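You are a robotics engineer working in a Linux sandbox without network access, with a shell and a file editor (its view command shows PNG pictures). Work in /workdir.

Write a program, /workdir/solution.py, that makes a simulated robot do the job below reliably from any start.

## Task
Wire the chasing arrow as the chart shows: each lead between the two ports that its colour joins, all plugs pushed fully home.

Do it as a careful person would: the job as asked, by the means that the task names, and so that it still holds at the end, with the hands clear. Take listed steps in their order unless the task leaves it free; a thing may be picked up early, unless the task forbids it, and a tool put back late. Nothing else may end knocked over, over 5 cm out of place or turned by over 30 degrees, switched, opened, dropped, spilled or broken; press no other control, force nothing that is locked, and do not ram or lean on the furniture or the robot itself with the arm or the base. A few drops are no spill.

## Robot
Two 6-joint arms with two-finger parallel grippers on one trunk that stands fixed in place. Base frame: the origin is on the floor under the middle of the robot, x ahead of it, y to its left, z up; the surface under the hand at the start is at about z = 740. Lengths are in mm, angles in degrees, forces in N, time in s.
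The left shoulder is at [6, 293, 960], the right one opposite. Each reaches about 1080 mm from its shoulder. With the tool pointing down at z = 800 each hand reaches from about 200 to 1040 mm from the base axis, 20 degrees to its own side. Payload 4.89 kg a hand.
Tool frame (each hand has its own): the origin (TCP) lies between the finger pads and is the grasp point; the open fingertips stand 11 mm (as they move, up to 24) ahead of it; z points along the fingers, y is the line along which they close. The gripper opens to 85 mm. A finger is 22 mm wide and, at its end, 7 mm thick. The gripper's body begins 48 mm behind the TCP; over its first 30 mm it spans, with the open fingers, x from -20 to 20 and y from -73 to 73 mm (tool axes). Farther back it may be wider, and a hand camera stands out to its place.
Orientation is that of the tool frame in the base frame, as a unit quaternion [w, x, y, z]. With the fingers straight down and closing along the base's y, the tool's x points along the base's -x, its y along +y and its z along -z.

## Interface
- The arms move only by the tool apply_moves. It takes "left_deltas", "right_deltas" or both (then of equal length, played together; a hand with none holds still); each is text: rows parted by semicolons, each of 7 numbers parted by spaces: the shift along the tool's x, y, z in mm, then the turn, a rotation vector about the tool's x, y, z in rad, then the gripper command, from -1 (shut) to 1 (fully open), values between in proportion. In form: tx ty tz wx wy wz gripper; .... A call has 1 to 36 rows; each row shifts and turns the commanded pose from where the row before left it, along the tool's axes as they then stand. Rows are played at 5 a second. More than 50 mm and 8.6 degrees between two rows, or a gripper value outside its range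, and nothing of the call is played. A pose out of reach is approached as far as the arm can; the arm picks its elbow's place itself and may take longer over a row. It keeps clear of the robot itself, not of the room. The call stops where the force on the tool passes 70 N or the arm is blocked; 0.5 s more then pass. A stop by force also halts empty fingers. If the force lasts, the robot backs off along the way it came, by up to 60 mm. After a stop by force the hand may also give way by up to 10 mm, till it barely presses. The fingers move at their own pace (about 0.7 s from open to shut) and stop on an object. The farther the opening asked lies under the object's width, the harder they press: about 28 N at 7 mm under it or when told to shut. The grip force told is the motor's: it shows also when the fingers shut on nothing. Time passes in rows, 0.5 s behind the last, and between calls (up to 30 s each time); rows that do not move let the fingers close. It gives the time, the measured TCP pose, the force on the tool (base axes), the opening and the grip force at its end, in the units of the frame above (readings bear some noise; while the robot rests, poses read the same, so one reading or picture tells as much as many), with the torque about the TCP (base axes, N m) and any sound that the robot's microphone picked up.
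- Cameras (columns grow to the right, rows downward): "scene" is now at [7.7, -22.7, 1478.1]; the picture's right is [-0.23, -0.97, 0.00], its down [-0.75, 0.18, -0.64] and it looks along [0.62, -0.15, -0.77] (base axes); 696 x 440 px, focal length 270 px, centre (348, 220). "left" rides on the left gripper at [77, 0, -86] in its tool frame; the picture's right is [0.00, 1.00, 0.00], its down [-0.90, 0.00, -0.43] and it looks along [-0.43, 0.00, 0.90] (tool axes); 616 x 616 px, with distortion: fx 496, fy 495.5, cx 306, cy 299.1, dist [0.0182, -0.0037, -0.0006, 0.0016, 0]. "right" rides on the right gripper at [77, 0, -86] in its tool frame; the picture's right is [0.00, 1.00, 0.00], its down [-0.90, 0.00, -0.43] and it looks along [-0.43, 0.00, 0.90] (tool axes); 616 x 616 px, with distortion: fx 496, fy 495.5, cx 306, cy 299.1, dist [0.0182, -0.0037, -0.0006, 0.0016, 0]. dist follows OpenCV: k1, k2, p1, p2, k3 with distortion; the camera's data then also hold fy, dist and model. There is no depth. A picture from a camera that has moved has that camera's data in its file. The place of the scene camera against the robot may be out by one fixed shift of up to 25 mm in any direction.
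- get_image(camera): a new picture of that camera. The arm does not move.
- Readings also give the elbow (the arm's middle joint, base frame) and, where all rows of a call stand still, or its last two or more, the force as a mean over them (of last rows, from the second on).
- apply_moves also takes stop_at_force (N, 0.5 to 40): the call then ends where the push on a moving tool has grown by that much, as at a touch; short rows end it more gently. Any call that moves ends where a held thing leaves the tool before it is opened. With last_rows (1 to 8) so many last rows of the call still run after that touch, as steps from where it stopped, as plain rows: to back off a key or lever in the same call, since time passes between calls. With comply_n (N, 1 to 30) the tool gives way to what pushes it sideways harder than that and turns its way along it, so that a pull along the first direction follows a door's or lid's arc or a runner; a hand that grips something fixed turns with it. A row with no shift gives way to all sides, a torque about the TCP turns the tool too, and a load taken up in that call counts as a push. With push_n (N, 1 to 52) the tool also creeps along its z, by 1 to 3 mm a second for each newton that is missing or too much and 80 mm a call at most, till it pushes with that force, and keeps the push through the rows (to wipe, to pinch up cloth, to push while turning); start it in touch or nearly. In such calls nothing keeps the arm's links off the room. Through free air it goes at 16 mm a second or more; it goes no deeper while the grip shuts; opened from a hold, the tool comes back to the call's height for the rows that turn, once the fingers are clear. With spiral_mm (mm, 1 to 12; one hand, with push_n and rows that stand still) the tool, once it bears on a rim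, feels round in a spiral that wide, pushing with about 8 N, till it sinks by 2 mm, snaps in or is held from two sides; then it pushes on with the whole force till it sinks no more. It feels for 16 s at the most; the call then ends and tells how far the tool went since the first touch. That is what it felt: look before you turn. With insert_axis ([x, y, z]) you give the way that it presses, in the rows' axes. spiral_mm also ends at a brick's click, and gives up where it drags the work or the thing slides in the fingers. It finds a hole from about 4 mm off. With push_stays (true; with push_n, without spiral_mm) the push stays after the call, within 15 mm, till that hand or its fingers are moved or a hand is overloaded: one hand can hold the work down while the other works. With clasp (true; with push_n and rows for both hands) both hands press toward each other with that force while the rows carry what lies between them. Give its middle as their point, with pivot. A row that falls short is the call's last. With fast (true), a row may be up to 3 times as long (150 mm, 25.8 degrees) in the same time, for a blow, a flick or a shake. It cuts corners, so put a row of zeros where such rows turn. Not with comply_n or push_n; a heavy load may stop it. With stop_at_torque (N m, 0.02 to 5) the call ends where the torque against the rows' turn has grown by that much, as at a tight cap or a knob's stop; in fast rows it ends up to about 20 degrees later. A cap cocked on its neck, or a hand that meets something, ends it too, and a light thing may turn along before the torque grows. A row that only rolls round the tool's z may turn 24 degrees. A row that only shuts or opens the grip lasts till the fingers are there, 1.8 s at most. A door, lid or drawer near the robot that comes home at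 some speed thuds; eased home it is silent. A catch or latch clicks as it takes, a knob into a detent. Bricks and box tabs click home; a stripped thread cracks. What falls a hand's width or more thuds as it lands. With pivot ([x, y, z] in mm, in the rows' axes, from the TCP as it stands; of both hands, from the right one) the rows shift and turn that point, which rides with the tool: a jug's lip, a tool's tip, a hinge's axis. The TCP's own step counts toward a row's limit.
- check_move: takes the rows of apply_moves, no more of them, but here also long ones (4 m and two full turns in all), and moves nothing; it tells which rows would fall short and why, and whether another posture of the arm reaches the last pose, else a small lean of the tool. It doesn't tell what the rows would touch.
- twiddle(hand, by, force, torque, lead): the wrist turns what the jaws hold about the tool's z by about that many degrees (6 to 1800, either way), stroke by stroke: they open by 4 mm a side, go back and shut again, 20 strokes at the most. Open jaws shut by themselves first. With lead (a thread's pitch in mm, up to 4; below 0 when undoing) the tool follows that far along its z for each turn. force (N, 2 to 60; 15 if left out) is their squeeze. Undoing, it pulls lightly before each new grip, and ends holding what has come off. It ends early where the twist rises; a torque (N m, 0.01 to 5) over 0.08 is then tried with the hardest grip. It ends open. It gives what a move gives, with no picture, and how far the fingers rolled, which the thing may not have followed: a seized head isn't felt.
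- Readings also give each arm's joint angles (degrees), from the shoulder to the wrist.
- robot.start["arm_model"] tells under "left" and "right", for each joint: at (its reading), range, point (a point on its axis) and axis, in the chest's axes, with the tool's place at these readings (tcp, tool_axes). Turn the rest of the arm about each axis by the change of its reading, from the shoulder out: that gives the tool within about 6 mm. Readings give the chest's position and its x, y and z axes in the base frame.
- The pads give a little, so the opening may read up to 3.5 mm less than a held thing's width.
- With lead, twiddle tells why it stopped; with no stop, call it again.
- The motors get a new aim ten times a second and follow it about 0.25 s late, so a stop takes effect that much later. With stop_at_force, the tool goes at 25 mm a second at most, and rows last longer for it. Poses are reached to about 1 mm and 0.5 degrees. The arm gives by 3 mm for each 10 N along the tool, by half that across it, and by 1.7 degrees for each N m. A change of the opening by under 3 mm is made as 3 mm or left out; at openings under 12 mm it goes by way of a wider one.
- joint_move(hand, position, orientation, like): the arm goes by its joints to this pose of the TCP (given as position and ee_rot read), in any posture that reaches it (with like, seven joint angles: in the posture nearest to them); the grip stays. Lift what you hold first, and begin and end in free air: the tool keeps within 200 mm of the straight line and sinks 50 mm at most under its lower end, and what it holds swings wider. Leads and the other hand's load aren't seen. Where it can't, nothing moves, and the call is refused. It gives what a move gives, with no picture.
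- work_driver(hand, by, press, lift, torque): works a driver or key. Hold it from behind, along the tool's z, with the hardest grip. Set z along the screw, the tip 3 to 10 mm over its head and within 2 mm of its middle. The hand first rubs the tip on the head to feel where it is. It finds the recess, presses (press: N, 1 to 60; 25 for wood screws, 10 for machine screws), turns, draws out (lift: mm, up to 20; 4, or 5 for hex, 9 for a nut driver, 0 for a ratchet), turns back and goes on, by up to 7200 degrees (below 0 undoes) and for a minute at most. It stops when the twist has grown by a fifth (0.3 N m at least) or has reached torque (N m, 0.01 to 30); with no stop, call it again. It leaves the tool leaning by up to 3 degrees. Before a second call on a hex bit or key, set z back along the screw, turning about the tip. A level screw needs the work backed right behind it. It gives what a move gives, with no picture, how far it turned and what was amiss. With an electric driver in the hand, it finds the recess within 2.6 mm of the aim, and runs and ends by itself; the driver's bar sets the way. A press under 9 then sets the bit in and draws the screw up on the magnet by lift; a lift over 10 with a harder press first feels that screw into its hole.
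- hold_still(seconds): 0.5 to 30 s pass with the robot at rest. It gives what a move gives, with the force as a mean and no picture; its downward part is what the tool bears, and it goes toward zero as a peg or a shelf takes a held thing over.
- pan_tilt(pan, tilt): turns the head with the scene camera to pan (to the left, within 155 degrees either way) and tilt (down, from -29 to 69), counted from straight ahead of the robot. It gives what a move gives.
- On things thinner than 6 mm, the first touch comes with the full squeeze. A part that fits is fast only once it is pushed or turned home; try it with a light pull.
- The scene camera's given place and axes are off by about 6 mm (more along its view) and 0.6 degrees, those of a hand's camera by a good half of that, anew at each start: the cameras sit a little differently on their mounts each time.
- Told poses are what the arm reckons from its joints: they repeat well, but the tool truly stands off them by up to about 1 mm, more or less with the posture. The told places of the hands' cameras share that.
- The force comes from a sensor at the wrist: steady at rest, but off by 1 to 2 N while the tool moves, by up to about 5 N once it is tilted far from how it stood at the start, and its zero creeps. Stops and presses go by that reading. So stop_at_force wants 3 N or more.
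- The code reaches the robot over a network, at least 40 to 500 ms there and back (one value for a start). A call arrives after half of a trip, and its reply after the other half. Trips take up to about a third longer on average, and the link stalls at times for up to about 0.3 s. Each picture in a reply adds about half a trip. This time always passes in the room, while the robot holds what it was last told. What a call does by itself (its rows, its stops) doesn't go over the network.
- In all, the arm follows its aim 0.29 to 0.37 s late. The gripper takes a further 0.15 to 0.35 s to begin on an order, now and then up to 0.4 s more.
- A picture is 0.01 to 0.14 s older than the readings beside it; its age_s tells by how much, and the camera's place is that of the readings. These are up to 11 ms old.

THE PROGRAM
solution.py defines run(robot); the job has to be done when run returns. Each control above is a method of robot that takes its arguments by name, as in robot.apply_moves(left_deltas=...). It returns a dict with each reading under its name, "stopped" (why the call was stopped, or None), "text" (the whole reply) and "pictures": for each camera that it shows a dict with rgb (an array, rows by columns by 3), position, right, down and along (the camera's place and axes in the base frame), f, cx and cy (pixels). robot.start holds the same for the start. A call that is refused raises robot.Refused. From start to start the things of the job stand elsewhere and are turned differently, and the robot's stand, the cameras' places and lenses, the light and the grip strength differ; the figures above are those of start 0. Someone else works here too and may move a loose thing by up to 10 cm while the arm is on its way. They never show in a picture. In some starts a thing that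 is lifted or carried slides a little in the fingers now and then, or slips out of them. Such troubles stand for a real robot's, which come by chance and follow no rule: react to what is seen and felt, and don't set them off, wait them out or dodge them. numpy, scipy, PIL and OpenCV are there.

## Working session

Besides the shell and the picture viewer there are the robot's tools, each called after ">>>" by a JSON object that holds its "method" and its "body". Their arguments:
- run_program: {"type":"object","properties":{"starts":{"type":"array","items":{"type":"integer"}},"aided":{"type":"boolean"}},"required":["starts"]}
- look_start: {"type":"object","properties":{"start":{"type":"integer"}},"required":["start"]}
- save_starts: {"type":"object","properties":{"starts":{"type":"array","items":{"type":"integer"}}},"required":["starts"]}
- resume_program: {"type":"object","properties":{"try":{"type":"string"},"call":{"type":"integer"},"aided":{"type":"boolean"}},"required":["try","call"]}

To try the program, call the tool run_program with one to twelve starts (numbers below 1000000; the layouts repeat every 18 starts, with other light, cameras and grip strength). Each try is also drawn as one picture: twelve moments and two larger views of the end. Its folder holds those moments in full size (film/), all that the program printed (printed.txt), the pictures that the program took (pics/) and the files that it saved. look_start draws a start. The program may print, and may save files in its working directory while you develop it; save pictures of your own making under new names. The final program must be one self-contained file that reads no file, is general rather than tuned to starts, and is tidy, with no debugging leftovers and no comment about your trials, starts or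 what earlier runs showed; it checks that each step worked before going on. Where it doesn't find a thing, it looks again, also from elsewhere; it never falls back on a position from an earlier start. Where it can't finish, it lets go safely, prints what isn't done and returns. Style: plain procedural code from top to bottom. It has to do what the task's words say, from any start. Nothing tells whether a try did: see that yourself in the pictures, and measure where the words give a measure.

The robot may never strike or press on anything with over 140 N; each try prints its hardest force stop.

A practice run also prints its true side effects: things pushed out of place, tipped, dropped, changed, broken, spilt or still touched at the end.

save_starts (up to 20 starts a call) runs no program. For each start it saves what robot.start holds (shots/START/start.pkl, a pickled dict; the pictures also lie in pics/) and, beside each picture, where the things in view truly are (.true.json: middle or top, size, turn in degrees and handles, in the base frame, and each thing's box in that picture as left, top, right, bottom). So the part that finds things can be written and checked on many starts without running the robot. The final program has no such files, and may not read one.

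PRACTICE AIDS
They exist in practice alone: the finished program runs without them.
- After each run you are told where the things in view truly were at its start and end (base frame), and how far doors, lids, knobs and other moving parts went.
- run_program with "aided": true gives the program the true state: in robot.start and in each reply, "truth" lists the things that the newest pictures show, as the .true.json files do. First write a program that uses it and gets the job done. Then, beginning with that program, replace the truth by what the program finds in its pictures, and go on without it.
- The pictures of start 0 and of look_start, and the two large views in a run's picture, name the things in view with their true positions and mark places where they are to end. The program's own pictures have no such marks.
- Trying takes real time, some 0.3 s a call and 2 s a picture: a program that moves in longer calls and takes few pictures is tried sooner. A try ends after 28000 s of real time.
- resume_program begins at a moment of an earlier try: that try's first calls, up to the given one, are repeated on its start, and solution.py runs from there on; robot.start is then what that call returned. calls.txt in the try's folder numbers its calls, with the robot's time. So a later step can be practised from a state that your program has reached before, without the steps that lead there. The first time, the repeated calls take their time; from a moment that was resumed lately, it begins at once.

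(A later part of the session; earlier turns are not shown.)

```bash
cd /workdir && wc -l p1_base.py p2_see.py p3_do.py dev2.py && cat p1_base.py
```

```text
  407 p1_base.py
  227 p2_see.py
  398 p3_do.py
   73 dev2.py
 1105 total
"""Wire the chasing arrow as its chart shows.

The hand cameras find the ports, are calibrated on them and read the chart. Then each plug is
found on the bench, taken from above, carried to its port, pushed home and checked.
Lengths are in mm, angles in degrees, forces in N.
"""
import cv2
import numpy as np
from scipy import ndimage
from scipy.optimize import least_squares, minimize
from scipy.spatial.transform import Rotation

HANDS = ("left", "right")
COLOURS = ("black", "red", "yellow", "green", "blue")
PORTS = ("OUT", "IN", "1", "2", "3", "4", "A", "B", "C", "D")  # from left to right
BOX_PORTS = {"power": ("OUT",), "flasher": ("IN", "1", "2", "3", "4"), "arrow": ("A", "B", "C", "D")}
PORT_PITCH = {"flasher": (0, 55, 91, 127, 163), "arrow": (0, 60, 120, 180)}
# The boxes, their tabs, the sign and the chart: port, near and far side, right and left end, bottom and top.
FIXTURES = (("OUT", 0, 70, -40, 60, 0, 60), ("IN", 0, 70, -190, 30, 0, 60), ("A", 0, 70, -230, 50, 0, 60),
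            ("OUT", 25, 45, -62, 82, 0, 5), ("IN", 25, 45, -212, 52, 0, 5), ("A", 25, 45, -252, 72, 0, 5),
            ("A", 27, 70, -230, 50, 0, 192), ("IN", 80, 250, -210, 210, 0, 265))
TINTS = {"black": (0.14, 0.13), "red": (1.0, 0.05), "yellow": (0.31, -0.84), "green": (-0.52, -0.33),
         "blue": (-0.27, 0.66)}  # log(red / green) and log(blue / green), less those of the bench
MAP_AHEAD = np.arange(-470.0, 76.0)  # the bench's map in steps of 1 mm, from the IN port
MAP_LEFT = np.arange(-770.0, 351.0)

BENCH_Z = 740.0     # nominal; the ports give the measured height
PORT_HEIGHT = 28.0  # of a port's middle above the bench
HOLE_RADIUS = 3.2
HALF_LENGTH = 13.7  # of a plug's square body
HALF_WIDTH = 6.0
PIN_LENGTH = 9.2
CONE_LENGTH = 9.5

REACH = 905.0       # from an arm's first joint, with the fingers down near the bench
MAX_YAW = 135.0
FINGERTIP = 24.0    # ahead of the TCP when the fingers are nearly shut
GRIP_BACK = 6.0     # a plug is held this far behind its middle, so that the fingers stay off the box
LEAN = 6.0          # and with the hand leaning back this far, so that it stays off the sign's tubes
SHUT, CORD_GAP, PLUG_GAP, OPEN = 0.0, 16.0, 22.0, 85.0
ON_PLUG, ON_CORD, ON_ANYTHING = (10.5, 13.5), (1.9, 4.9), (1.9, 20.0)  # the openings that show a hold
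UP = np.array([0.0, 0.0, 1.0])

arms = {}    # per hand: commanded position, yaw, tilt and gap, the first joint's place, the camera's mount error
bench = {}   # measured: the ports and the hand that serves each, the bench's height, the row's direction
seated = {}  # for each port whose plug is home: the gap that was seen between plug and box
latest = {}  # the robot's last readings


class Unfinished(Exception):
    """The job cannot be carried on."""


# ---------------------------------------------------------------- moving

def heading(yaw):
    return np.array([np.cos(np.radians(yaw)), np.sin(np.radians(yaw)), 0.0])


def wrap(angle):
    return (angle + 180.0) % 360.0 - 180.0


def tool_axes(yaw, tilt):
    """Fingers down, leaning forward by tilt, with the hand camera looking toward yaw."""
    return Rotation.from_euler("ZY", [yaw, -tilt], degrees=True).as_matrix() @ np.diag([-1.0, 1.0, -1.0])


def measured(hand):
    w, x, y, z = latest[hand + "_ee_rot"]
    return np.array(latest[hand + "_position"], float), Rotation.from_quat([x, y, z, w]).as_matrix()


def adopt_measured(hand):
    """Take the measured pose as the commanded one."""
    arm = arms[hand]
    arm["at"], arm["axes"] = measured(hand)
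    axes = arm["axes"]
    yaw = np.degrees(np.arctan2(-axes[0, 1], axes[1, 1]))
    arm["yaw"] += wrap(yaw - arm["yaw"])
    arm["tilt"] = np.degrees(np.arctan2(axes[:, 2] @ heading(yaw), -axes[2, 2]))


def rows_to(hand, at, yaw, tilt, gap, count):
    arm = arms[hand]
    rows, before = [], arm["axes"]
    for share in np.arange(1, count + 1) / count:
        after = tool_axes(arm["yaw"] + share * (yaw - arm["yaw"]), arm["tilt"] + share * (tilt - arm["tilt"]))
        shift = before.T @ (at - arm["at"]) / count
        rows.append([*shift, *Rotation.from_matrix(before.T @ after).as_rotvec(), 2 * gap / OPEN - 1])
        before = after
    return rows


def as_text(rows):
    return "; ".join(" ".join(f"{value:.5f}" for value in row) for row in rows)


def move(robot, hand, at=None, yaw=None, tilt=None, gap=None, step=45.0, rest=0, **options):
    """Go in a straight line; what is left out stays as it is. True if the hand got there."""
    arm = arms[hand]
    at = arm["at"] if at is None else np.array(at, float)
    yaw = arm["yaw"] if yaw is None else yaw
    tilt = arm["tilt"] if tilt is None else tilt
    gap = arm["gap"] if gap is None else gap
    turn = np.hypot(yaw - arm["yaw"], tilt - arm["tilt"])
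    count = int(np.ceil(max(1.0, np.linalg.norm(at - arm["at"]) / step, turn / 8.0)))
    rows = rows_to(hand, at, yaw, tilt, gap, count)
    rows += [[0.0] * 6 + rows[-1][6:]] * rest
    start_yaw = arm["yaw"]
    arm.update(at=at, yaw=yaw, tilt=tilt, gap=gap, axes=tool_axes(yaw, tilt))
    for first in range(0, len(rows), 36):
        latest.update(robot.apply_moves(**{hand + "_deltas": as_text(rows[first:first + 36])}, **options))
        cut_short = latest["stopped"] or "out of reach" in latest["text"]
        if cut_short:
            break
    if cut_short or np.linalg.norm(measured(hand)[0] - at) > 12:
        arm["yaw"] = (start_yaw + yaw) / 2
        adopt_measured(hand)
        return False
    return True


def other_hand(hand):
    return "right" if hand == "left" else "left"


def spare_reach(hand, points):
    return REACH - np.linalg.norm((points - arms[hand]["base"])[..., :2], axis=-1)


def make_room(robot, hand, point):
    """Move the other hand outward if it is too near to a point that this hand goes to."""
    other, side = other_hand(hand), -1 if hand == "left" else 1
    missing = 240 - side * (arms[other]["at"][1] - point[1])
    if missing > 0:
        move(robot, other, arms[other]["at"] + [0, side * (missing + 30), 0])


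def go_to_look(robot, hand, at, yaw, tilt, gap=OPEN):
    make_room(robot, hand, at)
    move(robot, hand, at, yaw, tilt, gap, rest=1)
    adopt_measured(hand)
    return snap(robot, hand)


# ---------------------------------------------------------------- cameras

def with_mount(picture, mount):
    """The picture's camera, corrected by a shift and a turn in its own axes."""
    axes = np.array([picture["right"], picture["down"], picture["along"]], float).T
    matrix = np.array([[picture["f"], 0, picture["cx"]], [0, picture["fy"], picture["cy"]], [0, 0, 1.0]])
    return {"rgb": picture["rgb"], "picture": picture, "matrix": matrix, "dist": np.array(picture["dist"], float),
            "at": np.array(picture["position"], float) + axes @ mount[:3],
            "axes": axes @ Rotation.from_rotvec(mount[3:], degrees=True).as_matrix()}


def snap(robot, hand):
    view = with_mount(robot.get_image(camera=hand)["pictures"][hand], arms[hand]["mount"])
    view["tool"] = measured(hand)
    view["gap"] = latest[hand + "_finger_gap"]
    return view


def project(view, points):
    """Pixels of points (any shape ending in 3)."""
    local = (np.asarray(points, float) - view["at"]) @ view["axes"]
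    depth = np.maximum(local[..., 2], 1e-3)
    x, y = np.clip(local[..., 0] / depth, -1.5, 1.5), np.clip(local[..., 1] / depth, -1.5, 1.5)
    k1, k2, p1, p2, k3 = view["dist"]
    r2 = x * x + y * y
    radial = 1 + r2 * (k1 + r2 * (k2 + r2 * k3))
    u = x * radial + 2 * p1 * x * y + p2 * (r2 + 2 * x * x)
    v = y * radial + p1 * (r2 + 2 * y * y) + 2 * p2 * x * y
    matrix = view["matrix"]
    return np.stack([matrix[0, 0] * u + matrix[0, 2], matrix[1, 1] * v + matrix[1, 2]], -1)


def on_level(view, pixels, z):
    """Where the rays through the pixels meet the level z."""
    flat = cv2.undistortPoints(np.array(pixels, float).reshape(-1, 1, 2), view["matrix"], view["dist"])[:, 0]
    rays = np.c_[flat, np.ones(len(flat))] @ view["axes"].T
    return view["at"] + rays * ((z - view["at"][2]) / np.minimum(rays[:, 2], -1e-6))[:, None]


def sample(view, image, points):
    """The image's values at a grid of points; zero outside the picture."""
    pixels = project(view, points).astype(np.float32)
    return cv2.remap(image, pixels[..., 0], pixels[..., 1], cv2.INTER_LINEAR)


def grey(view):
    if "grey" not in view:
        view["grey"] = cv2.GaussianBlur(view["rgb"].astype(np.float32).mean(2), (0, 0), 0.6)
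    return view["grey"]


# ---------------------------------------------------------------- ports and chart

def ring_near(view, point, reach):
    """Look for a port's dark hole in its light ring around the point: its pixel and a score."""
    pitch, half = 0.2, 28
    span = np.arange(-half - int(reach / pitch), half + int(reach / pitch) + 1) * pitch
    points = point + span[None, :, None] * heading(bench["yaw"] + 90) + span[:, None, None] * UP
    patch = sample(view, grey(view), points)
    radius = np.hypot(*np.mgrid[-half:half + 1, -half:half + 1]) * pitch
    pattern = np.clip((radius - HOLE_RADIUS) * 0.8 + 0.5, 0, 1).astype(np.float32)
    inside = radius < half * pitch
    scores = np.nan_to_num(cv2.matchTemplate(patch, pattern, cv2.TM_CCOEFF_NORMED, mask=inside.astype(np.float32)),
                           nan=0.0, posinf=0.0, neginf=0.0)
    row, col = np.unravel_index(scores.argmax(), scores.shape)
    found = patch[row:row + 2 * half + 1, col:col + 2 * half + 1]
    clear = found[radius < 2].mean() < 0.7 * found[inside & (radius > 4.2)].mean() and found.min() > 0
    return project(view, points[row + half, col + half]), float(scores[row, col]) * clear


def find_rings(view):
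    """All that looks like a port, placed at the ports' height: rows of x, y, z and score."""
    dark = cv2.GaussianBlur(grey(view), (0, 0), 1.3)
    dark = 1 - dark / (cv2.GaussianBlur(grey(view), (0, 0), 3.5) + 3)
    rows, cols = np.nonzero((dark == ndimage.maximum_filter(dark, 5)) & (dark > 0.1))
    rings = []
    for point in on_level(view, np.c_[cols, rows], bench["z"] + PORT_HEIGHT):
        if np.linalg.norm(point - view["at"]) < 850:
            pixel, score = ring_near(view, point, 1.5)
            if score > 0.75:
                rings.append([*on_level(view, pixel, point[2])[0], score])
    return np.array(rings).reshape(-1, 4)


def match_row(rings, pitch):
    """The rings that stand in a row at the given distances, from left to right, or None."""
    best, best_score = None, 0.82
    shares = np.array(pitch)[:, None] / pitch[-1]
    for first in rings[:, :3]:
        for last in rings[:, :3]:
            span = last - first
            if abs(np.linalg.norm(span) / pitch[-1] - 1) > 0.05 or -span[1] < 0.85 * pitch[-1]:
                continue
            apart = np.linalg.norm((first + shares * span)[:, None] - rings[None, :, :3], axis=2)
            chosen = rings[apart.argmin(1)]
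            if apart.min(1).max() < 3 and chosen[:, 3].mean() > best_score:
                best, best_score = chosen[:, :3], chosen[:, 3].mean()
    return best


def set_row():
    """The row's direction and the bench's height, from the ports known so far."""
    points = np.array(list(bench["ports"].values()))
    bench["yaw"] = -np.degrees(np.arctan(np.polyfit(points[:, 1], points[:, 0], 1)[0]))
    bench["z"] = points[:, 2].mean() - PORT_HEIGHT


def beside(port, ahead, left, height):
    """A point placed from a port along the row's axes, at a height above the bench."""
    point = bench["ports"][port] + ahead * heading(bench["yaw"]) + left * heading(bench["yaw"] + 90)
    return np.array([point[0], point[1], bench["z"] + height])


def note_ports(view):
    """Add the boxes that this view shows to the known ports."""
    ports, rings = bench["ports"], find_rings(view)
    for box, pitch in PORT_PITCH.items():
        row = match_row(rings, pitch)
        if row is not None:
            ports.update(zip(BOX_PORTS[box], row))
    if "IN" in ports and len(rings):
        along = (ports["IN"] - ports["4"]) / np.linalg.norm(ports["IN"] - ports["4"])
        left = (rings[:, :3] - ports["IN"]) @ along
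        off = np.linalg.norm(rings[:, :3] - ports["IN"] - left[:, None] * along, axis=1)
        scores = rings[:, 3] * (left > 70) * (left < 320) * (off < 12)
        if scores.max() > 0.82:
            ports["OUT"] = rings[scores.argmax(), :3]


def find_ports(robot):
    """Look along the bench from a safe height until all three boxes are found."""
    needs = {"left": BOX_PORTS["power"] + BOX_PORTS["flasher"], "right": BOX_PORTS["arrow"]}
    lanes = {"left": (130, 280, 0), "right": (-330, -200, -460)}
    for hand in HANDS:
        move(robot, hand, [arms[hand]["at"][0], arms[hand]["at"][1], 1030], gap=OPEN)
    for hand in HANDS:
        for x, y in [(x, y) for x in (520, 620, 430) for y in lanes[hand]]:
            move(robot, hand, [x, y, 980], 0, 32, rest=1)
            note_ports(snap(robot, hand))
            if all(port in bench["ports"] for port in needs[hand]):
                break
        else:
            raise Unfinished("the boxes' ports were not found")
        move(robot, hand, [480, 250 if hand == "left" else -450, 1030], 0, 10)
    set_row()


def share_ports():
    """Give each port to a hand: the arrow's to the right one, the others to the left as far as it reaches well."""
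    bench["hands"] = {}
    for port in PORTS:
        left, right = (spare_reach(hand, beside(port, -HALF_LENGTH - GRIP_BACK, 0, 0)) for hand in HANDS)
        bench["hands"][port] = "left" if left > min(right, 15) and port not in BOX_PORTS["arrow"] else "right"


def adjust(views, names, mount):
    """Fit the camera's mount error and the named ports to the rings seen in the views."""
    points = np.array([bench["ports"][name] for name in names])
    for reach in (11, 3):
        seen = []
        for view in views:
            view = with_mount(view["picture"], mount)
            for index, point in enumerate(points):
                col, row = project(view, point)
                if 25 < col < 591 and 25 < row < 345:
                    pixel, score = ring_near(view, point, reach)
                    if score > 0.88:
                        seen.append((view["picture"], index, pixel))
        if not seen:
            return mount, points, np.zeros(len(names)), np.inf
        prior = points.ravel()

        def misses(x):
            errors = [project(with_mount(picture, x[:6]), x[6 + 3 * i:9 + 3 * i]) - pixel for picture, i, pixel in seen]
            return np.r_[np.ravel(errors), x[:3] / 30, x[3:6] / 3, (x[6:] - prior) / 300]

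        fit = least_squares(misses, np.r_[mount, prior], loss="soft_l1", f_scale=0.5)
        mount, points = fit.x[:6], fit.x[6:].reshape(-1, 3)
    counts = np.bincount([index for _, index, _ in seen], minlength=len(names))
    return mount, points, counts, np.median(np.abs(fit.fun[:2 * len(seen)]))


def calibrate(robot, hand):
    """Look at the hand's ports from several sides; this fixes both them and the camera's mount."""
    names = [port for port in PORTS if bench["hands"][port] == hand]
    middle = "C" if hand == "right" else names[len(names) // 2]
    poses = [(middle, -90, 15, 140, 0, 28), (middle, -65, -35, 145, 40, 20), (middle, -55, 15, 205, 0, 0),
             (middle, -65, 65, 145, -40, 20), (names[0], -60, -60, 170, 15, 8), (names[0], -150, -60, 130, 0, 42),
             (names[0], -85, -10, 140, -25, 25)]
    views = []
    for nudge in (0, 25, -25):
        for port, ahead, left, height, yaw, tilt in poses:
            views.append(go_to_look(robot, hand, beside(port, ahead, left + nudge, height), bench["yaw"] + yaw, tilt))
        mount, points, counts, error = adjust(views, names, arms[hand]["mount"])
        if counts.min() >= 3 and error < 0.5:
            arms[hand]["mount"] = mount
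            bench["ports"].update(zip(names, points))
            return
    raise Unfinished(f"the {hand} camera could not measure its ports")


def chart_strokes(view):
    """The colours of the chart's ten lines where they leave the ports, from left to right, or None."""
    lean = heading(bench["yaw"]) * 0.5 + UP * 0.866
    points = (beside("IN", 80, 0, 0) + np.arange(90, 320.0)[:, None, None] * lean
              - np.arange(-300, 300.0)[None, :, None] * heading(bench["yaw"] + 90))
    image = sample(view, cv2.GaussianBlur(view["rgb"].astype(np.float32), (0, 0), 0.6), points) + 4
    paper = np.percentile(image[:, 200:400].reshape(-1, 3), 70, axis=0)
    red, green, blue = np.moveaxis(image / paper, -1, 0)
    darkest = np.minimum(np.minimum(red, green), blue)
    level = ndimage.grey_closing(darkest, (1, 21))
    ink = (darkest < 0.62 * level) & (level > 0.6)
    votes = {}
    for row in range(len(ink)):
        labels, count = ndimage.label(ink[row])
        strokes = []
        for (run,) in ndimage.find_objects(labels):
            if run.stop - run.start >= 3:
                r, g, b = (channel[row, run].mean() for channel in (red, green, blue))
                if max(r, g, b) < 1.35 * min(r, g, b):
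                    strokes.append("black")
                elif r > 0.9 * g and r > b:
                    strokes.append("red" if r - g > g - b else "yellow")
                else:
                    strokes.append("green" if g > b else "blue")
        if sorted(strokes) == sorted(COLOURS * 2):
            votes[tuple(strokes)] = votes.get(tuple(strokes), 0) + 1
    best = max(votes, key=votes.get, default=None)
    return best if best and votes[best] >= max(6, 0.7 * sum(votes.values())) else None


def read_chart(robot):
    """For each colour, the two ports that it joins, the left one first."""
    for ahead, left, height, tilt in ((-130, 0, 350, 48), (-70, -50, 320, 50), (-70, 50, 320, 50), (-170, 0, 280, 58)):
        strokes = chart_strokes(go_to_look(robot, "left", beside("IN", ahead, left, height), bench["yaw"], tilt))
        if strokes:
            return {colour: [port for port, stroke in zip(PORTS, strokes) if stroke == colour] for colour in COLOURS}
    raise Unfinished("the chart could not be read")


def lookout(robot, hand):
    """Go to the place from which the hand's camera overlooks its half of the bench."""
    at = beside("OUT", -150, -40, 460) if hand == "left" else beside("C", -150, 10, 460)
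    if np.linalg.norm(at - arms[hand]["at"]) > 10:
        move(robot, hand, at, bench["yaw"], -12, OPEN, rest=1)
        adopt_measured(hand)


def to_lookouts(robot):
    for hand in sorted(HANDS, key=lambda hand: arms[hand]["at"][2]):
        lookout(robot, hand)


def begin(robot):
    latest.update(robot.start)
    seated.clear()
    bench.update(ports={}, z=BENCH_Z, yaw=0.0)
    for hand in HANDS:
        base = latest["chest position"] + np.array(latest["arm_model"][hand]["point"][0]) @ latest["chest axes"]
        arms[hand] = {"yaw": 0.0, "gap": OPEN, "base": base, "mount": np.zeros(6)}
        adopt_measured(hand)
```

```bash
cd /workdir && cat p2_see.py
```

```text
# ---------------------------------------------------------------- leads and plugs

def from_port(port, points):
    """How far points lie ahead and to the left of a port."""
    offset = np.asarray(points, float) - bench["ports"][port]
    return offset @ heading(bench["yaw"]), offset @ heading(bench["yaw"] + 90)


def fixed_blocks():
    """The fixtures and, in the same form, the seated plugs."""
    plug = (-2 * HALF_LENGTH - CONE_LENGTH, 0, -HALF_WIDTH, HALF_WIDTH, PORT_HEIGHT - HALF_WIDTH, PORT_HEIGHT + HALF_WIDTH)
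    return list(FIXTURES) + [(port, *plug) for port in seated]


def fixed_height(points, margin):
    height = np.zeros(np.shape(points)[:-1])
    for port, near, far, right_end, left_end, _, top in fixed_blocks():
        ahead, left = from_port(port, points)
        inside = (ahead > near - margin) & (ahead < far + margin) & (left > right_end - margin) & (left < left_end + margin)
        height = np.maximum(height, inside * top)
    return height


def bench_pixels(view):
    """One where the picture shows the bench or loose things, zero where it shows fixtures or seated plugs."""
    if "bench" not in view:
        mask = np.ones(view["rgb"].shape[:2], np.float32)
        for port, near, far, right_end, left_end, bottom, top in fixed_blocks():
            points = [beside(port, ahead, left, height) for ahead in (near - 2, far + 2) for height in (bottom - 1, top + 1)
                      for left in np.linspace(right_end - 2, left_end + 2, 15)]
            cv2.fillConvexPoly(mask, cv2.convexHull(project(view, points).round().astype(np.int32)), 0)
        view["bench"] = mask
    return view["bench"]


def colour_shares(view):
    """For each colour, how much each pixel looks like it, from 0 to 1."""
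    if "shares" not in view:
        image = cv2.GaussianBlur(view["rgb"].astype(np.float32), (0, 0), 0.8) + 8
        tint = np.log(image[..., [0, 2]] / image[..., [1]])
        tint -= np.median(tint[:330].reshape(-1, 2), axis=0)
        light = image.mean(2)
        size = int(np.clip(16000 / (view["at"][2] - bench["z"]), 25, 121))
        around = cv2.morphologyEx(cv2.blur(light, (5, 5)), cv2.MORPH_CLOSE, np.ones((size, size), np.uint8))
        darkness = np.log(np.maximum(around, 0.8 * np.median(light[:330])) / light)
        shares = {}
        for colour, (a, b) in TINTS.items():
            strength = np.hypot(a, b)
            share = (tint[..., 0] * a + tint[..., 1] * b) / strength ** 2
            off = np.abs(tint[..., 0] * b - tint[..., 1] * a) / strength
            share = share * (off < 0.06 + 0.35 * strength * share)
            if colour == "black":
                share = np.minimum(share * (share < 2) * np.interp(size, [35, 70], [2, 1]), darkness / 0.55)
            shares[colour] = np.clip((share - 0.25) / 0.3, 0, 1).astype(np.float32)
        coloured = np.max([shares[colour] for colour in COLOURS if colour != "black"], axis=0)
        shares["black"] *= 1 - cv2.dilate(coloured, np.ones((3, 3), np.uint8))
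        view["shares"] = shares
    return view["shares"]


def in_sight(view, points):
    """Which points are in the picture, and neither behind the fingers nor behind something fixed."""
    tcp, axes = view["tool"]
    eye, rays = (view["at"] - tcp) @ axes, (points - view["at"]) @ axes
    inward = np.maximum(-rays[..., 0], 1e-6)
    tip = FINGERTIP - 13 * (view["gap"] / OPEN) ** 2
    behind = eye[2] + rays[..., 2] * (eye[0] - 14) / inward < tip + 2
    between = np.abs(eye[1] + rays[..., 1] * (eye[0] + 14) / inward) < view["gap"] / 2 - 3
    return (between | ~behind) & (sample(view, bench_pixels(view), points) > 0.99)


def plug_outline(points, eye, centre, yaw):
    """How far points level with a plug's middle lie outside its outline, cord included, as seen from eye."""
    along, across = (points - centre) @ heading(yaw), (points - centre) @ heading(yaw + 90)
    slope = (centre - eye) / (eye[2] - centre[2])
    a, b = HALF_WIDTH * slope @ heading(yaw), HALF_WIDTH * slope @ heading(yaw + 90)
    corners = (np.abs(along * b - across * a) - HALF_LENGTH * abs(b) - HALF_WIDTH * abs(a)) / (np.hypot(a, b) + 1e-6)
    body = np.maximum(np.maximum(np.abs(along) - HALF_LENGTH - abs(a), np.abs(across) - HALF_WIDTH - abs(b)), corners)
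    radius = np.interp(-along, [HALF_LENGTH, HALF_LENGTH + CONE_LENGTH], [3.8, 2.1]) * np.hypot(1, b / HALF_WIDTH)
    return np.minimum(body, np.maximum(np.abs(across) - radius, along))


def patch_around(centre, yaw, back, front, side, pitch):
    """A level grid of points around a centre, and how far along and across the yaw each lies."""
    along, across = np.meshgrid(np.arange(-back, front + 0.01, pitch), np.arange(-side, side + 0.01, pitch), indexing="ij")
    return centre + along[..., None] * heading(yaw) + across[..., None] * heading(yaw + 90), along, across


def evidence(view, colour, points):
    """The colour's share at the points, and that of the other leads."""
    shares = {name: sample(view, share, points) for name, share in colour_shares(view).items()}
    return shares.pop(colour), np.max(list(shares.values()), axis=0)


def fit_outline(view, points, own, weight, centre, yaw):
    """Shift and turn a plug's outline onto the points of its colour: its middle, its yaw and how well it fits."""
    def outline(x):
        return np.clip(0.5 - plug_outline(points, view["at"], centre + [x[0], x[1], 0], yaw + x[2]) / 2, 0, 1)

    x = least_squares(lambda x: (weight * (outline(x) - own)).ravel(), np.zeros(3), max_nfev=15).x
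    model = outline(x)
    misses = weight * (model - own) ** 2 * np.where(model > own, 1.5, 0.5)  # other cords may lie beside it
    return centre + [x[0], x[1], 0], wrap(yaw + x[2]), 1 - misses.sum() / max((weight * model).sum(), 1)


def fit_plug(view, colour, centre, yaw):
    """Fit a plug lying on the bench to the picture, beginning at the given place."""
    for _ in range(2):
        points, along, across = patch_around(centre, yaw, 38, 32, 14, 1.0)
        own, other = evidence(view, colour, points)
        clear = in_sight(view, points)
        pin = (along > HALF_LENGTH + 3) & (along < HALF_LENGTH + PIN_LENGTH + 2) & (np.abs(across) < 4)
        weight = clear * (1 - other) * ~pin
        centre, yaw, match = fit_outline(view, points, own, weight, centre, yaw)
    body = (np.abs(along) < HALF_LENGTH - 3) & (np.abs(across) < HALF_WIDTH - 2)
    match *= min(1, (weight * own)[body].mean() / 0.6) * (clear[body].mean() > 0.8)
    return {"colour": colour, "at": centre, "yaw": yaw, "match": match, "covered": other[body].mean() > 0.05,
            "range": np.linalg.norm(centre - view["at"])}


def map_points(height):
    return beside("IN", 0, 0, height) + (MAP_AHEAD[:, None, None] * heading(bench["yaw"])
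                                         + MAP_LEFT[None, :, None] * heading(bench["yaw"] + 90))


def plugs_in(view, colours):
    """The loose plugs of these colours that a view shows."""
    points = map_points(HALF_WIDTH)
    free = in_sight(view, points)
    plugs = []
    for colour in colours:
        solid = cv2.GaussianBlur(sample(view, colour_shares(view)[colour], points) * free, (0, 0), 4)
        for _ in range(6):
            row, col = np.unravel_index(solid.argmax(), solid.shape)
            if solid[row, col] < 0.62:
                break
            around = patch_around(points[row, col], 0, 20, 20, 20, 2.0)[0]
            own = evidence(view, colour, around)[0]
            yaw = max(range(-180, 180, 15), key=lambda yaw: (
                (own - 0.5) * (plug_outline(around, view["at"], points[row, col], yaw) < 0)).sum())
            plug = max((fit_plug(view, colour, points[row, col], yaw + turn) for turn in (0, 180)),
                       key=lambda plug: plug["match"])
            cv2.circle(solid, (int(col), int(row)), 12, 0, -1)
            if plug["match"] > 0.6:
                plugs.append(plug)
                solid[np.linalg.norm(points - plug["at"], axis=2) < 23] = 0
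    return plugs


def best_plugs(plugs, wanted):
    """Of the sightings, the best for each plug, and no more of a colour than are wanted."""
    chosen = []
    for plug in sorted(plugs, key=lambda plug: plug["range"] / 5000 - plug["match"]):
        same = [other for other in chosen if other["colour"] == plug["colour"]]
        if len(same) < wanted[plug["colour"]] and all(np.linalg.norm(other["at"] - plug["at"]) > 14 for other in same):
            chosen.append(plug)
    return chosen


def lead_map(views):
    """For each colour, where it lies on the bench, each place taken from the nearest view of it."""
    points = map_points(3)
    cover = {colour: np.zeros(points.shape[:2], np.float32) for colour in COLOURS}
    nearest = np.full(points.shape[:2], np.inf)
    for view in views:
        distance = np.linalg.norm(points - view["at"], axis=2)
        better = in_sight(view, points) & (distance < nearest)
        nearest[better] = distance[better]
        for colour, share in colour_shares(view).items():
            cover[colour][better] = sample(view, share, points)[better]
    return cover


def on_map(layer, points):
    ahead, left = from_port("IN", points)
    return ndimage.map_coordinates(layer, [ahead - MAP_AHEAD[0], left - MAP_LEFT[0]], order=1)


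def trace_cord(cover, plug):
    """Follow the cord from the plug: its distance from the plug's middle, place and direction, every 5 mm."""
    others = np.max([cover[colour] for colour in COLOURS if colour != plug["colour"]], axis=0)
    likely = cv2.GaussianBlur(np.maximum(cover[plug["colour"]], 0.4 * others), (0, 0), 1.2)
    point, yaw, cord = plug["at"] - 25 * heading(plug["yaw"]), plug["yaw"], []
    for distance in range(30, 400, 5):
        turns = yaw + np.arange(-30, 31, 3.0)
        probes = point - np.array([[reach * heading(turn) for reach in (5, 8, 12, 16)] for turn in turns])
        scores = on_map(likely, probes).mean(1) - 0.002 * np.abs(turns - yaw)
        if scores.max() < 0.2:
            break
        yaw = turns[scores.argmax()]
        point = point - 5 * heading(yaw)
        cord.append((distance, point, wrap(yaw)))
    return cord


def close_evidence(view, colour, points):
    """As evidence, for a plug seen before a box or between the fingers, where black is told by contrast."""
    own, other = evidence(view, colour, points)
    if colour == "black":
        dark = -np.log(sample(view, grey(view), points) + 8)
        low, high = np.percentile(dark, [15, 85])
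        own = np.clip((dark - low) / max(high - low, 0.4) * 3 - 1, 0, 1)
        return own, other
    return own, other * (other > sample(view, colour_shares(view)["black"], points))


def gap_at_port(view, port, colour):
    """How far the plug in a port stands off its box, or None if no plug of that colour is in it."""
    home = bench["ports"][port] - HALF_LENGTH * heading(bench["yaw"])
    points, _, _ = patch_around(home, bench["yaw"], 34, 20, 10, 0.5)
    own, other = close_evidence(view, colour, points)
    centre, yaw, match = fit_outline(view, points, own, 1 - other, home - 2 * heading(bench["yaw"]), bench["yaw"])
    ahead, left = from_port(port, centre)
    gap = -ahead - HALF_LENGTH
    return gap if match > 0.75 and -2.5 < gap < 11 and abs(left) < 4 and abs(yaw - bench["yaw"]) < 12 else None


def shift_along(view, colour, centre, yaw, start, end, side):
    """How far ahead of centre the plug seems to lie, going by its outline between start and end."""
    points, _, across = patch_around(centre, yaw, -start, end, side, 0.4)
    own, _ = close_evidence(view, colour, points)
    shifts = np.arange(-12, 12.01, 0.25)
    misses = [np.average((np.clip(0.5 - plug_outline(points, view["at"], centre + shift * heading(yaw), yaw), 0, 1)
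                          - own) ** 2, weights=np.abs(across) > 2) for shift in shifts]
    return shifts[np.argmin(misses)]
```

```bash
cd /workdir && cat p3_do.py
```

```text
# ---------------------------------------------------------------- choosing a hold

def hand_outline(gap):
    """Points on the outside of the hand and its camera, in the tool frame."""
    heights = (0, 4, 51, 72, 88, 102, 110, 250)  # above the fingertips
    depths = (11, 11, 14, 20, 20, 22, 46, 48)
    widths = (gap / 2 + 7.5, gap / 2 + 14, min(gap / 2 + 32, 73), max(57, gap / 2 + 31), 70, 70, 50, 48)
    angles = np.linspace(0, 2 * np.pi, 48, endpoint=False)
    circle = np.c_[np.cos(angles), np.sin(angles)]
    square = circle / np.abs(circle).max(1, keepdims=True)
    levels = [np.c_[square * [np.interp(h, heights, depths), np.interp(h, heights, widths)], np.full(48, FINGERTIP - h)]
              for h in np.r_[0:104:4.0]]
    levels += [np.c_[48 * circle, np.full(48, z)] for z in (-78, -120, -160, -200)]
    levels.append(np.c_[square * 25 + [77, 0], np.full(48, -62)])
    return np.vstack(levels)


def tips_at(point, height):
    """The TCP's place with the fingertips at this height over a point of the bench."""
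    return np.array([point[0], point[1], bench["z"] + FINGERTIP + height])


def hand_fits(at, yaw, tilt, gap):
    points = at + hand_outline(gap) @ tool_axes(yaw, tilt).T
    height = fixed_height(points, 2.5)
    return ((height == 0) | (points[:, 2] - bench["z"] > height + 2.5)).all()


def in_the_way(cover, colour, points, across, own_width):
    """Which points are taken by a lead, leaving out the colour's own strip in the middle."""
    shares = [on_map(cover[name], points) * ((name != colour) | (np.abs(across) > own_width)) for name in COLOURS]
    return np.max(shares, axis=0) > 0.5


def clear_of_cords(scene, point, yaw, gap, own_width):
    points, _, across = patch_around(point, yaw, 14, 14, gap / 2 + 9, 1.0)
    return in_the_way(scene["cover"], scene["colour"], points, across, own_width).sum() < 6


def clear_of_plugs(scene, point, yaw, gap):
    """No other loose plug lies where the fingers go down."""
    for plug in scene["others"]:
        offsets = patch_around(plug["at"], plug["yaw"], 22, 22, HALF_WIDTH, 2.0)[0] - point
        if ((np.abs(offsets @ heading(yaw)) < 13) & (np.abs(offsets @ heading(yaw + 90)) < gap / 2 + 15)).any():
            return False
    return True


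def on_a_plug(scene, point):
    return any(abs((point - plug["at"]) @ heading(plug["yaw"])) < HALF_LENGTH + 5
               and abs((point - plug["at"]) @ heading(plug["yaw"] + 90)) < HALF_WIDTH + 3 for plug in scene["others"])


def within_turn(yaw, limit):
    """The yaw, or the opposite one if it lies beyond the limit; the fingers close alike in both."""
    return wrap(yaw) if abs(wrap(yaw)) <= limit else wrap(yaw + 180)


def new_hold(point, yaw, height, gap, widths, tilt=0.0, distance=0):
    """Where and how the fingers go down; distance is that from the plug, along its cord."""
    return {"point": point, "yaw": yaw, "tilt": tilt, "height": height, "gap": gap, "widths": widths, "distance": distance}


def plug_holds(scene, plug, cord):
    """Holds on the plug itself. Only the leaning one is good for pushing it in."""
    holds, yaw = [], within_turn(plug["yaw"], MAX_YAW)
    for ahead in () if plug["covered"] else (-GRIP_BACK, 6, 15):
        point = plug["at"] + ahead * heading(plug["yaw"])
        if clear_of_plugs(scene, point, yaw, PLUG_GAP):
            free = all(clear_of_cords(scene, centre, yaw, PLUG_GAP, 10) for centre in (point, plug["at"]))
            tilted = scene["wary"] and any(on_a_plug(scene, place) for distance, place, _ in cord if distance < 80)
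            if ahead < 0 and free and not tilted and abs(plug["yaw"]) <= MAX_YAW:
                holds.append(new_hold(point, yaw, 2.2, PLUG_GAP, ON_PLUG, tilt=LEAN))
            holds.append(new_hold(point, yaw, 1.2 if free else 5.5, PLUG_GAP, ON_PLUG))  # or above the cords beside it
    return holds


def cord_holds(scene, cord):
    """Pinches on the cord, where nothing else lies beside it."""
    holds, last = [], 20
    for distance, point, direction in cord:
        yaw = within_turn(direction, 100)
        if (distance >= last + 25 and on_map(scene["cover"][scene["colour"]], point[None])[0] > 0.4
                and clear_of_cords(scene, point, yaw, CORD_GAP, 7) and clear_of_plugs(scene, point, yaw, CORD_GAP)
                and hand_fits(tips_at(point, 0), yaw, 0, CORD_GAP)):
            holds.append(new_hold(point, yaw, -1.5, CORD_GAP, ON_CORD, distance=distance))
            last = distance
    return holds


def find_holds(hand, scene, plug):
    """The ways to take a plug, the best first; the last ones take along whatever lies beside its cord."""
    cord = trace_cord(scene["cover"], plug)
    pinches = cord_holds(scene, cord)
    holds = plug_holds(scene, plug, cord) + [hold for hold in pinches if hold["distance"] <= 120]
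    pin = plug["at"] + (HALF_LENGTH + 13) * heading(plug["yaw"])
    if clear_of_plugs(scene, pin, plug["yaw"], 0):
        holds.append(new_hold(pin, within_turn(plug["yaw"], MAX_YAW), 1.2, CORD_GAP, ON_CORD))
    holds += [hold for hold in pinches if hold["distance"] > 120][:3]
    holds += [new_hold(point, within_turn(direction, 100), -1.5, 34.0, ON_ANYTHING, distance=distance)
              for distance, point, direction in cord if distance in (60, 100, 140, 180)]
    return [hold for hold in holds if spare_reach(hand, hold["point"]) > 0
            and hand_fits(tips_at(hold["point"], hold["height"]), hold["yaw"], hold["tilt"], hold["gap"])]


def clear_spot(hand, scene, plug):
    """A place near the plug where it can lie with room around it and without straining its cord."""
    points = map_points(HALF_WIDTH)[::2, ::2]
    across = (points - plug["at"]) @ heading(plug["yaw"] + 90)
    room = 2 * ndimage.distance_transform_edt(~in_the_way(scene["cover"], scene["colour"], points, across, 25))
    behind = ndimage.shift(room, 20 * heading(plug["yaw"] - bench["yaw"])[:2], order=0, mode="nearest")
    score = np.minimum(room, 42) + 0.5 * np.minimum(behind, 16) - 0.12 * np.linalg.norm(points - plug["at"], axis=2)
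    for other in scene["others"]:
        score -= 0.4 * np.maximum(45 - np.linalg.norm(points - 50 * heading(plug["yaw"]) - other["at"], axis=2), 0)
    for place in scene["tried"][-4:]:
        score -= np.maximum(45 - np.linalg.norm(points - place, axis=2), 0)
    if scene["mate"] in seated:
        mate = bench["ports"][scene["mate"]]
        slack = max(np.linalg.norm(bench["ports"][scene["port"]] - mate), np.linalg.norm(plug["at"] - mate))
        score -= 0.4 * np.maximum(np.linalg.norm(points - mate, axis=2) - slack, 0)
    ahead, left = from_port("IN", points)
    score[(ahead > -80) | (ahead < -340) | (left < MAP_LEFT[0] + 130) | (left > MAP_LEFT[-1] - 70)] = -np.inf
    score[np.minimum(spare_reach(hand, points), spare_reach(bench["hands"][scene["port"]], points)) < 35] = -np.inf
    return points[np.unravel_index(score.argmax(), score.shape)]


# ---------------------------------------------------------------- handling

def holding(hand, widths):
    return widths[0] < latest[hand + "_finger_gap"] < widths[1]


def tip_height(hand):
    return measured(hand)[0][2] - FINGERTIP - bench["z"]


def lower(robot, hand, height):
    """Go down till the fingertips are at this height or touch something, and stay just off it."""
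    arm = arms[hand]
    free = move(robot, hand, tips_at(arm["at"], height), step=5, stop_at_force=4)
    if not free or height < 0:
        move(robot, hand, arm["at"] + (measured(hand)[0][2] - arm["at"][2] + 0.5) * UP)


def let_go(robot, hand, gap):
    """Open the fingers a little and go straight up."""
    move(robot, hand, gap=gap, rest=1)
    move(robot, hand, tips_at(arms[hand]["at"], max(85, tip_height(hand))), step=20, rest=1)


def take(robot, hand, hold):
    """Shut the fingers on a plug or its cord. True if they have it."""
    move(robot, hand, gap=hold["gap"])
    make_room(robot, hand, hold["point"])
    if not move(robot, hand, tips_at(hold["point"], 80), hold["yaw"], hold["tilt"]):
        return False
    lower(robot, hand, hold["height"])
    if tip_height(hand) < max(hold["height"], 0) + 2.8:
        move(robot, hand, gap=SHUT, rest=2)
        if holding(hand, hold["widths"]):
            return True
    let_go(robot, hand, hold["gap"])
    return False


def carry(robot, hand, point, yaw, height):
    """Lift, draw back from the boxes and go over to a point. False if the cord caught or the hold was lost."""
    make_room(robot, hand, point)
    start = tips_at(arms[hand]["at"], height)
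    back = start - max(from_port("IN", start)[0] + 55, 0) * heading(bench["yaw"])
    legs = [start, back] if np.linalg.norm(back - start) > 1 else [start]
    return (all(move(robot, hand, at, stop_at_force=5) for at in legs)
            and move(robot, hand, tips_at(point, height), yaw, stop_at_force=5))


def set_down(robot, hand, height, gap):
    if holding(hand, ON_ANYTHING):
        lower(robot, hand, height)
    let_go(robot, hand, gap)


def draw_clear(robot, hand, scene, plug, hold):
    """Bring a plug that cannot be taken for pushing in to a free place, turned so that it can."""
    arm = arms[hand]
    turn = -np.sign(plug["yaw"]) * 70 * (abs(plug["yaw"]) > MAX_YAW and hold["distance"] <= 70)
    if hold["distance"] and plug["covered"]:
        away = heading(arm["yaw"]) * np.sign((hold["point"] - plug["at"]) @ heading(arm["yaw"]))
        if hand_fits(arm["at"] + 40 * away, arm["yaw"], 0, CORD_GAP):
            move(robot, hand, tips_at(arm["at"] + 40 * away, 8), stop_at_force=5)
    spot = clear_spot(hand, scene, plug)
    if hold["distance"] > 70:
        shift = (spot - plug["at"]) * (0.5 + hold["distance"] / 100)
        target = hold["point"] + shift * min(1, 130 / max(np.linalg.norm(shift), 1))
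    else:
        target = spot + Rotation.from_euler("z", turn, degrees=True).apply(hold["point"] - plug["at"])
    target = target - max(from_port("IN", target)[0] + 65, 0) * heading(bench["yaw"])
    carry(robot, hand, target, arm["yaw"] + turn, 40)
    set_down(robot, hand, max(hold["height"], 0) + 1, hold["gap"])


def put_aside(robot, hand, scene):
    """Lay the held plug down where it can be taken anew, pointing away from the lead's other end."""
    if holding(hand, ON_PLUG):
        yaw = bench["yaw"] + (60 if PORTS.index(scene["port"]) < PORTS.index(scene["mate"]) else -60)
        carry(robot, hand, clear_spot(hand, scene, {"at": arms[hand]["at"], "yaw": yaw}), yaw, 45)
    set_down(robot, hand, 3, PLUG_GAP)


def sits_well(robot, hand, colour, drop):
    """Whether the held plug's front and back are seen where they belong, so that it is level and has not slid."""
    view, yaw = snap(robot, hand), arms[hand]["yaw"]
    centre = view["tool"][0] + GRIP_BACK * heading(yaw) - drop * UP
    front, back = shift_along(view, colour, centre, yaw, 6, 30, 4), shift_along(view, colour, centre, yaw, -30, -4, 5)
    return max(abs(front), abs(back)) < 4 and abs(front - back) < 3


def press(robot, hand, seat):
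    """Push straight on, harder step by step, till the plug snaps in with the TCP at about seat and goes no farther."""
    arm, forward = arms[hand], heading(bench["yaw"])
    latest["heard"], unloaded = None, latest[hand + "_force"] @ forward
    for beyond in (-5, 3, 4.5, 6, 7.5, 9, 10.5):
        advance = (seat - arm["at"]) @ forward + beyond
        if advance > 0:
            free = move(robot, hand, arm["at"] + advance * forward, step=1, rest=1, stop_at_force=13 if beyond < 0 else 26)
            if not free or unloaded - latest[hand + "_force"] @ forward > (19 if latest["heard"] else 26):
                break
    home = "snap" in str(latest["heard"]) or (measured(hand)[0] - seat) @ forward > -0.8
    move(robot, hand, measured(hand)[0] + 0.4 * forward)
    return home and holding(hand, ON_PLUG)


def insert(robot, hand, seat):
    """Push the held plug home; where the pin misses the port, feel round for it. Else draw back."""
    forward = heading(bench["yaw"])
    before = seat - (PIN_LENGTH + 5) * forward
    if press(robot, hand, seat):
        return True
    if move(robot, hand, before, step=3) and holding(hand, ON_PLUG):
        latest.update(robot.apply_moves(**{hand + "_deltas": as_text([[0.0] * 6 + [-1.0]] * 3)}, push_n=10, spiral_mm=6,
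                                        insert_axis=(arms[hand]["axes"].T @ forward).tolist()))
        adopt_measured(hand)
        if press(robot, hand, seat):
            return True
        move(robot, hand, before, step=3)
    return False


def plug_in(robot, hand, scene):
    """Carry the held plug to its port and push it home, or else set it down again."""
    arm, port, forward = arms[hand], scene["port"], heading(bench["yaw"])
    drop = tip_height(hand) + FINGERTIP - HALF_WIDTH  # of the plug's middle below the TCP
    seat = bench["ports"][port] - (HALF_LENGTH + GRIP_BACK) * forward + drop * UP
    before = seat - (PIN_LENGTH + 5) * forward
    if (carry(robot, hand, beside(port, -55, 0, 0), bench["yaw"], 45) and holding(hand, ON_PLUG)
            and (not scene["wary"] or sits_well(robot, hand, scene["colour"], drop))
            and move(robot, hand, [before[0], before[1], arm["at"][2]], stop_at_force=5)
            and move(robot, hand, before, stop_at_force=5, rest=1) and insert(robot, hand, seat)):
        let_go(robot, hand, PLUG_GAP)
    else:
        put_aside(robot, hand, scene)


def look_at_port(robot, port, colour):
    at = tips_at(beside(port, -HALF_LENGTH - GRIP_BACK, 0, 0), 85)
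    return gap_at_port(go_to_look(robot, bench["hands"][port], at, bench["yaw"], LEAN, PLUG_GAP), port, colour)


def check_port(robot, scene):
    """Note whether the port holds its plug fully; one that stands off the box is pushed again or taken out."""
    port = scene["port"]
    hand, limit = bench["hands"][port], seated.pop(port, 0.7) + 0.6
    for pushes_left in (2, 1, 0):
        gap = look_at_port(robot, port, scene["colour"])
        if gap is not None and gap < limit:
            seated[port] = gap
        if gap is None or gap < limit or not pushes_left:
            return
        if take(robot, hand, new_hold(beside(port, -gap - HALF_LENGTH - GRIP_BACK, 0, 0), bench["yaw"],
                                      PORT_HEIGHT - HALF_WIDTH + 2, PLUG_GAP, ON_PLUG, tilt=LEAN)):
            if insert(robot, hand, arms[hand]["at"] + gap * heading(bench["yaw"])):
                let_go(robot, hand, PLUG_GAP)
            else:
                put_aside(robot, hand, scene)
        limit = 2.0


# ---------------------------------------------------------------- the job

def survey(robot, wanted):
    """Overlook the bench; where plugs are missing, look from other places too."""
    colours = [colour for colour in COLOURS if wanted[colour]]
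    to_lookouts(robot)
    views = [snap(robot, hand) for hand in HANDS]
    sightings = [plug for view in views for plug in plugs_in(view, colours)]
    for port, ahead, left, height in (("1", -90, 0, 260), ("B", -90, 0, 260), ("D", -70, -110, 260), ("OUT", -70, 0, 260),
                                      ("IN", -270, 0, 380), ("C", -270, 0, 380)):
        if len(best_plugs(sightings, wanted)) == sum(wanted.values()):
            break
        views.append(go_to_look(robot, bench["hands"][port], beside(port, ahead, left, height), bench["yaw"], -5))
        sightings += plugs_in(views[-1], colours)
    to_lookouts(robot)
    return views, best_plugs(sightings, wanted)


def look_closely(robot, hand, plug):
    """A picture from over the plug, or as near as the boxes allow, and the plug as it shows there (or None)."""
    at, yaw = tips_at(plug["at"] - GRIP_BACK * heading(plug["yaw"]), 85), within_turn(plug["yaw"], MAX_YAW)
    while not hand_fits(at - 5 * UP, yaw, 0, OPEN):
        at = at - 10 * heading(bench["yaw"])
    view = go_to_look(robot, hand, at, yaw, 0)
    seen = [other for other in plugs_in(view, [plug["colour"]]) if np.linalg.norm(other["at"] - plug["at"]) < 20]
    return view, max(seen, key=lambda other: other["match"], default=None)


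def port_for(plug, plugs, ports):
    """The free port of the lead's two that this plug is to go to."""
    free = [port for port in ports if port not in seated]
    mates = [other for other in plugs if other is not plug and other["colour"] == plug["colour"]]
    if len(free) == 2 and mates:
        return free[0] if plug["at"][1] > mates[0]["at"][1] else free[1]
    return min(free, key=lambda port: np.linalg.norm(bench["ports"][port] - plug["at"]))


def handle_plug(robot, scene, views, plug):
    """One attempt at a plug: bring it into its port, or else to a place from which it can be."""
    hand = bench["hands"][scene["port"]]
    if spare_reach(hand, plug["at"]) < min(8, spare_reach(other_hand(hand), plug["at"])):
        hand = other_hand(hand)
    view, plug = look_closely(robot, hand, plug)
    scene.update(cover=lead_map(views + [view]), wary=len(scene["tried"]) % 4 < 3)
    holds = find_holds(hand, scene, plug) if plug else []
    hold = holds[scene["misses"] // 2 % len(holds)] if holds else None
    if not hold or not take(robot, hand, hold):
        scene["misses"] += 1
        return
    scene["misses"] = 0
    scene["tried"].append(plug["at"])
    if hold["tilt"] != LEAN or hand != bench["hands"][scene["port"]]:
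        draw_clear(robot, hand, scene, plug, hold)
    else:
        plug_in(robot, hand, scene)
        check_port(robot, scene)


def wire(robot, chart):
    """Plug by plug, those nearest to the boxes first, before other cords come to lie over them."""
    # For each port: its lead, the failed grasps in a row, the places its plug was taken from, and what lies around.
    scenes = {port: {"port": port, "mate": mate, "colour": colour, "misses": 0, "tried": []}
              for colour, ports in chart.items() for port, mate in (ports, ports[::-1])}
    empty_looks = 0
    for _ in range(90):
        wanted = {colour: sum(port not in seated for port in ports) for colour, ports in chart.items()}
        views, plugs = survey(robot, wanted)
        for plug in plugs:
            plug["scene"] = scenes[port_for(plug, plugs, chart[plug["colour"]])]
        if plugs:
            plug = max(plugs, key=lambda plug: from_port("IN", plug["at"])[0] - 60 * (plug["scene"]["misses"] // 2)
                       - 1000 * (plug["colour"] == "black"))
            plug["scene"]["others"] = [other for other in plugs if other is not plug]
            handle_plug(robot, plug["scene"], views, plug)
        if not plugs or len(seated) == len(PORTS):
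            cover = lead_map(views)
            for port in PORTS:
                check_port(robot, dict(scenes[port], cover=cover, others=[]))
        if len(seated) == len(PORTS):
            return
        empty_looks += not plugs
        if empty_looks == 3:
            raise Unfinished("no loose plug is to be seen")
    raise Unfinished("too many attempts failed")


def withdraw(robot):
    """Put down whatever is held and take both hands away from the work."""
    for hand in HANDS:
        adopt_measured(hand)
        if arms[hand]["gap"] == SHUT:
            set_down(robot, hand, 3, PLUG_GAP)
    if "hands" in bench:
        to_lookouts(robot)


def run(robot):
    begin(robot)
    try:
        find_ports(robot)
        share_ports()
        calibrate(robot, "right")
        lookout(robot, "right")
        calibrate(robot, "left")
        set_row()
        wire(robot, read_chart(robot))
        print("All ten plugs are home, as the chart shows.")
    except (Unfinished, robot.Refused) as reason:
        print(f"Stopped: {reason}. Not wired:", ", ".join(port for port in PORTS if port not in seated))
    withdraw(robot)
```

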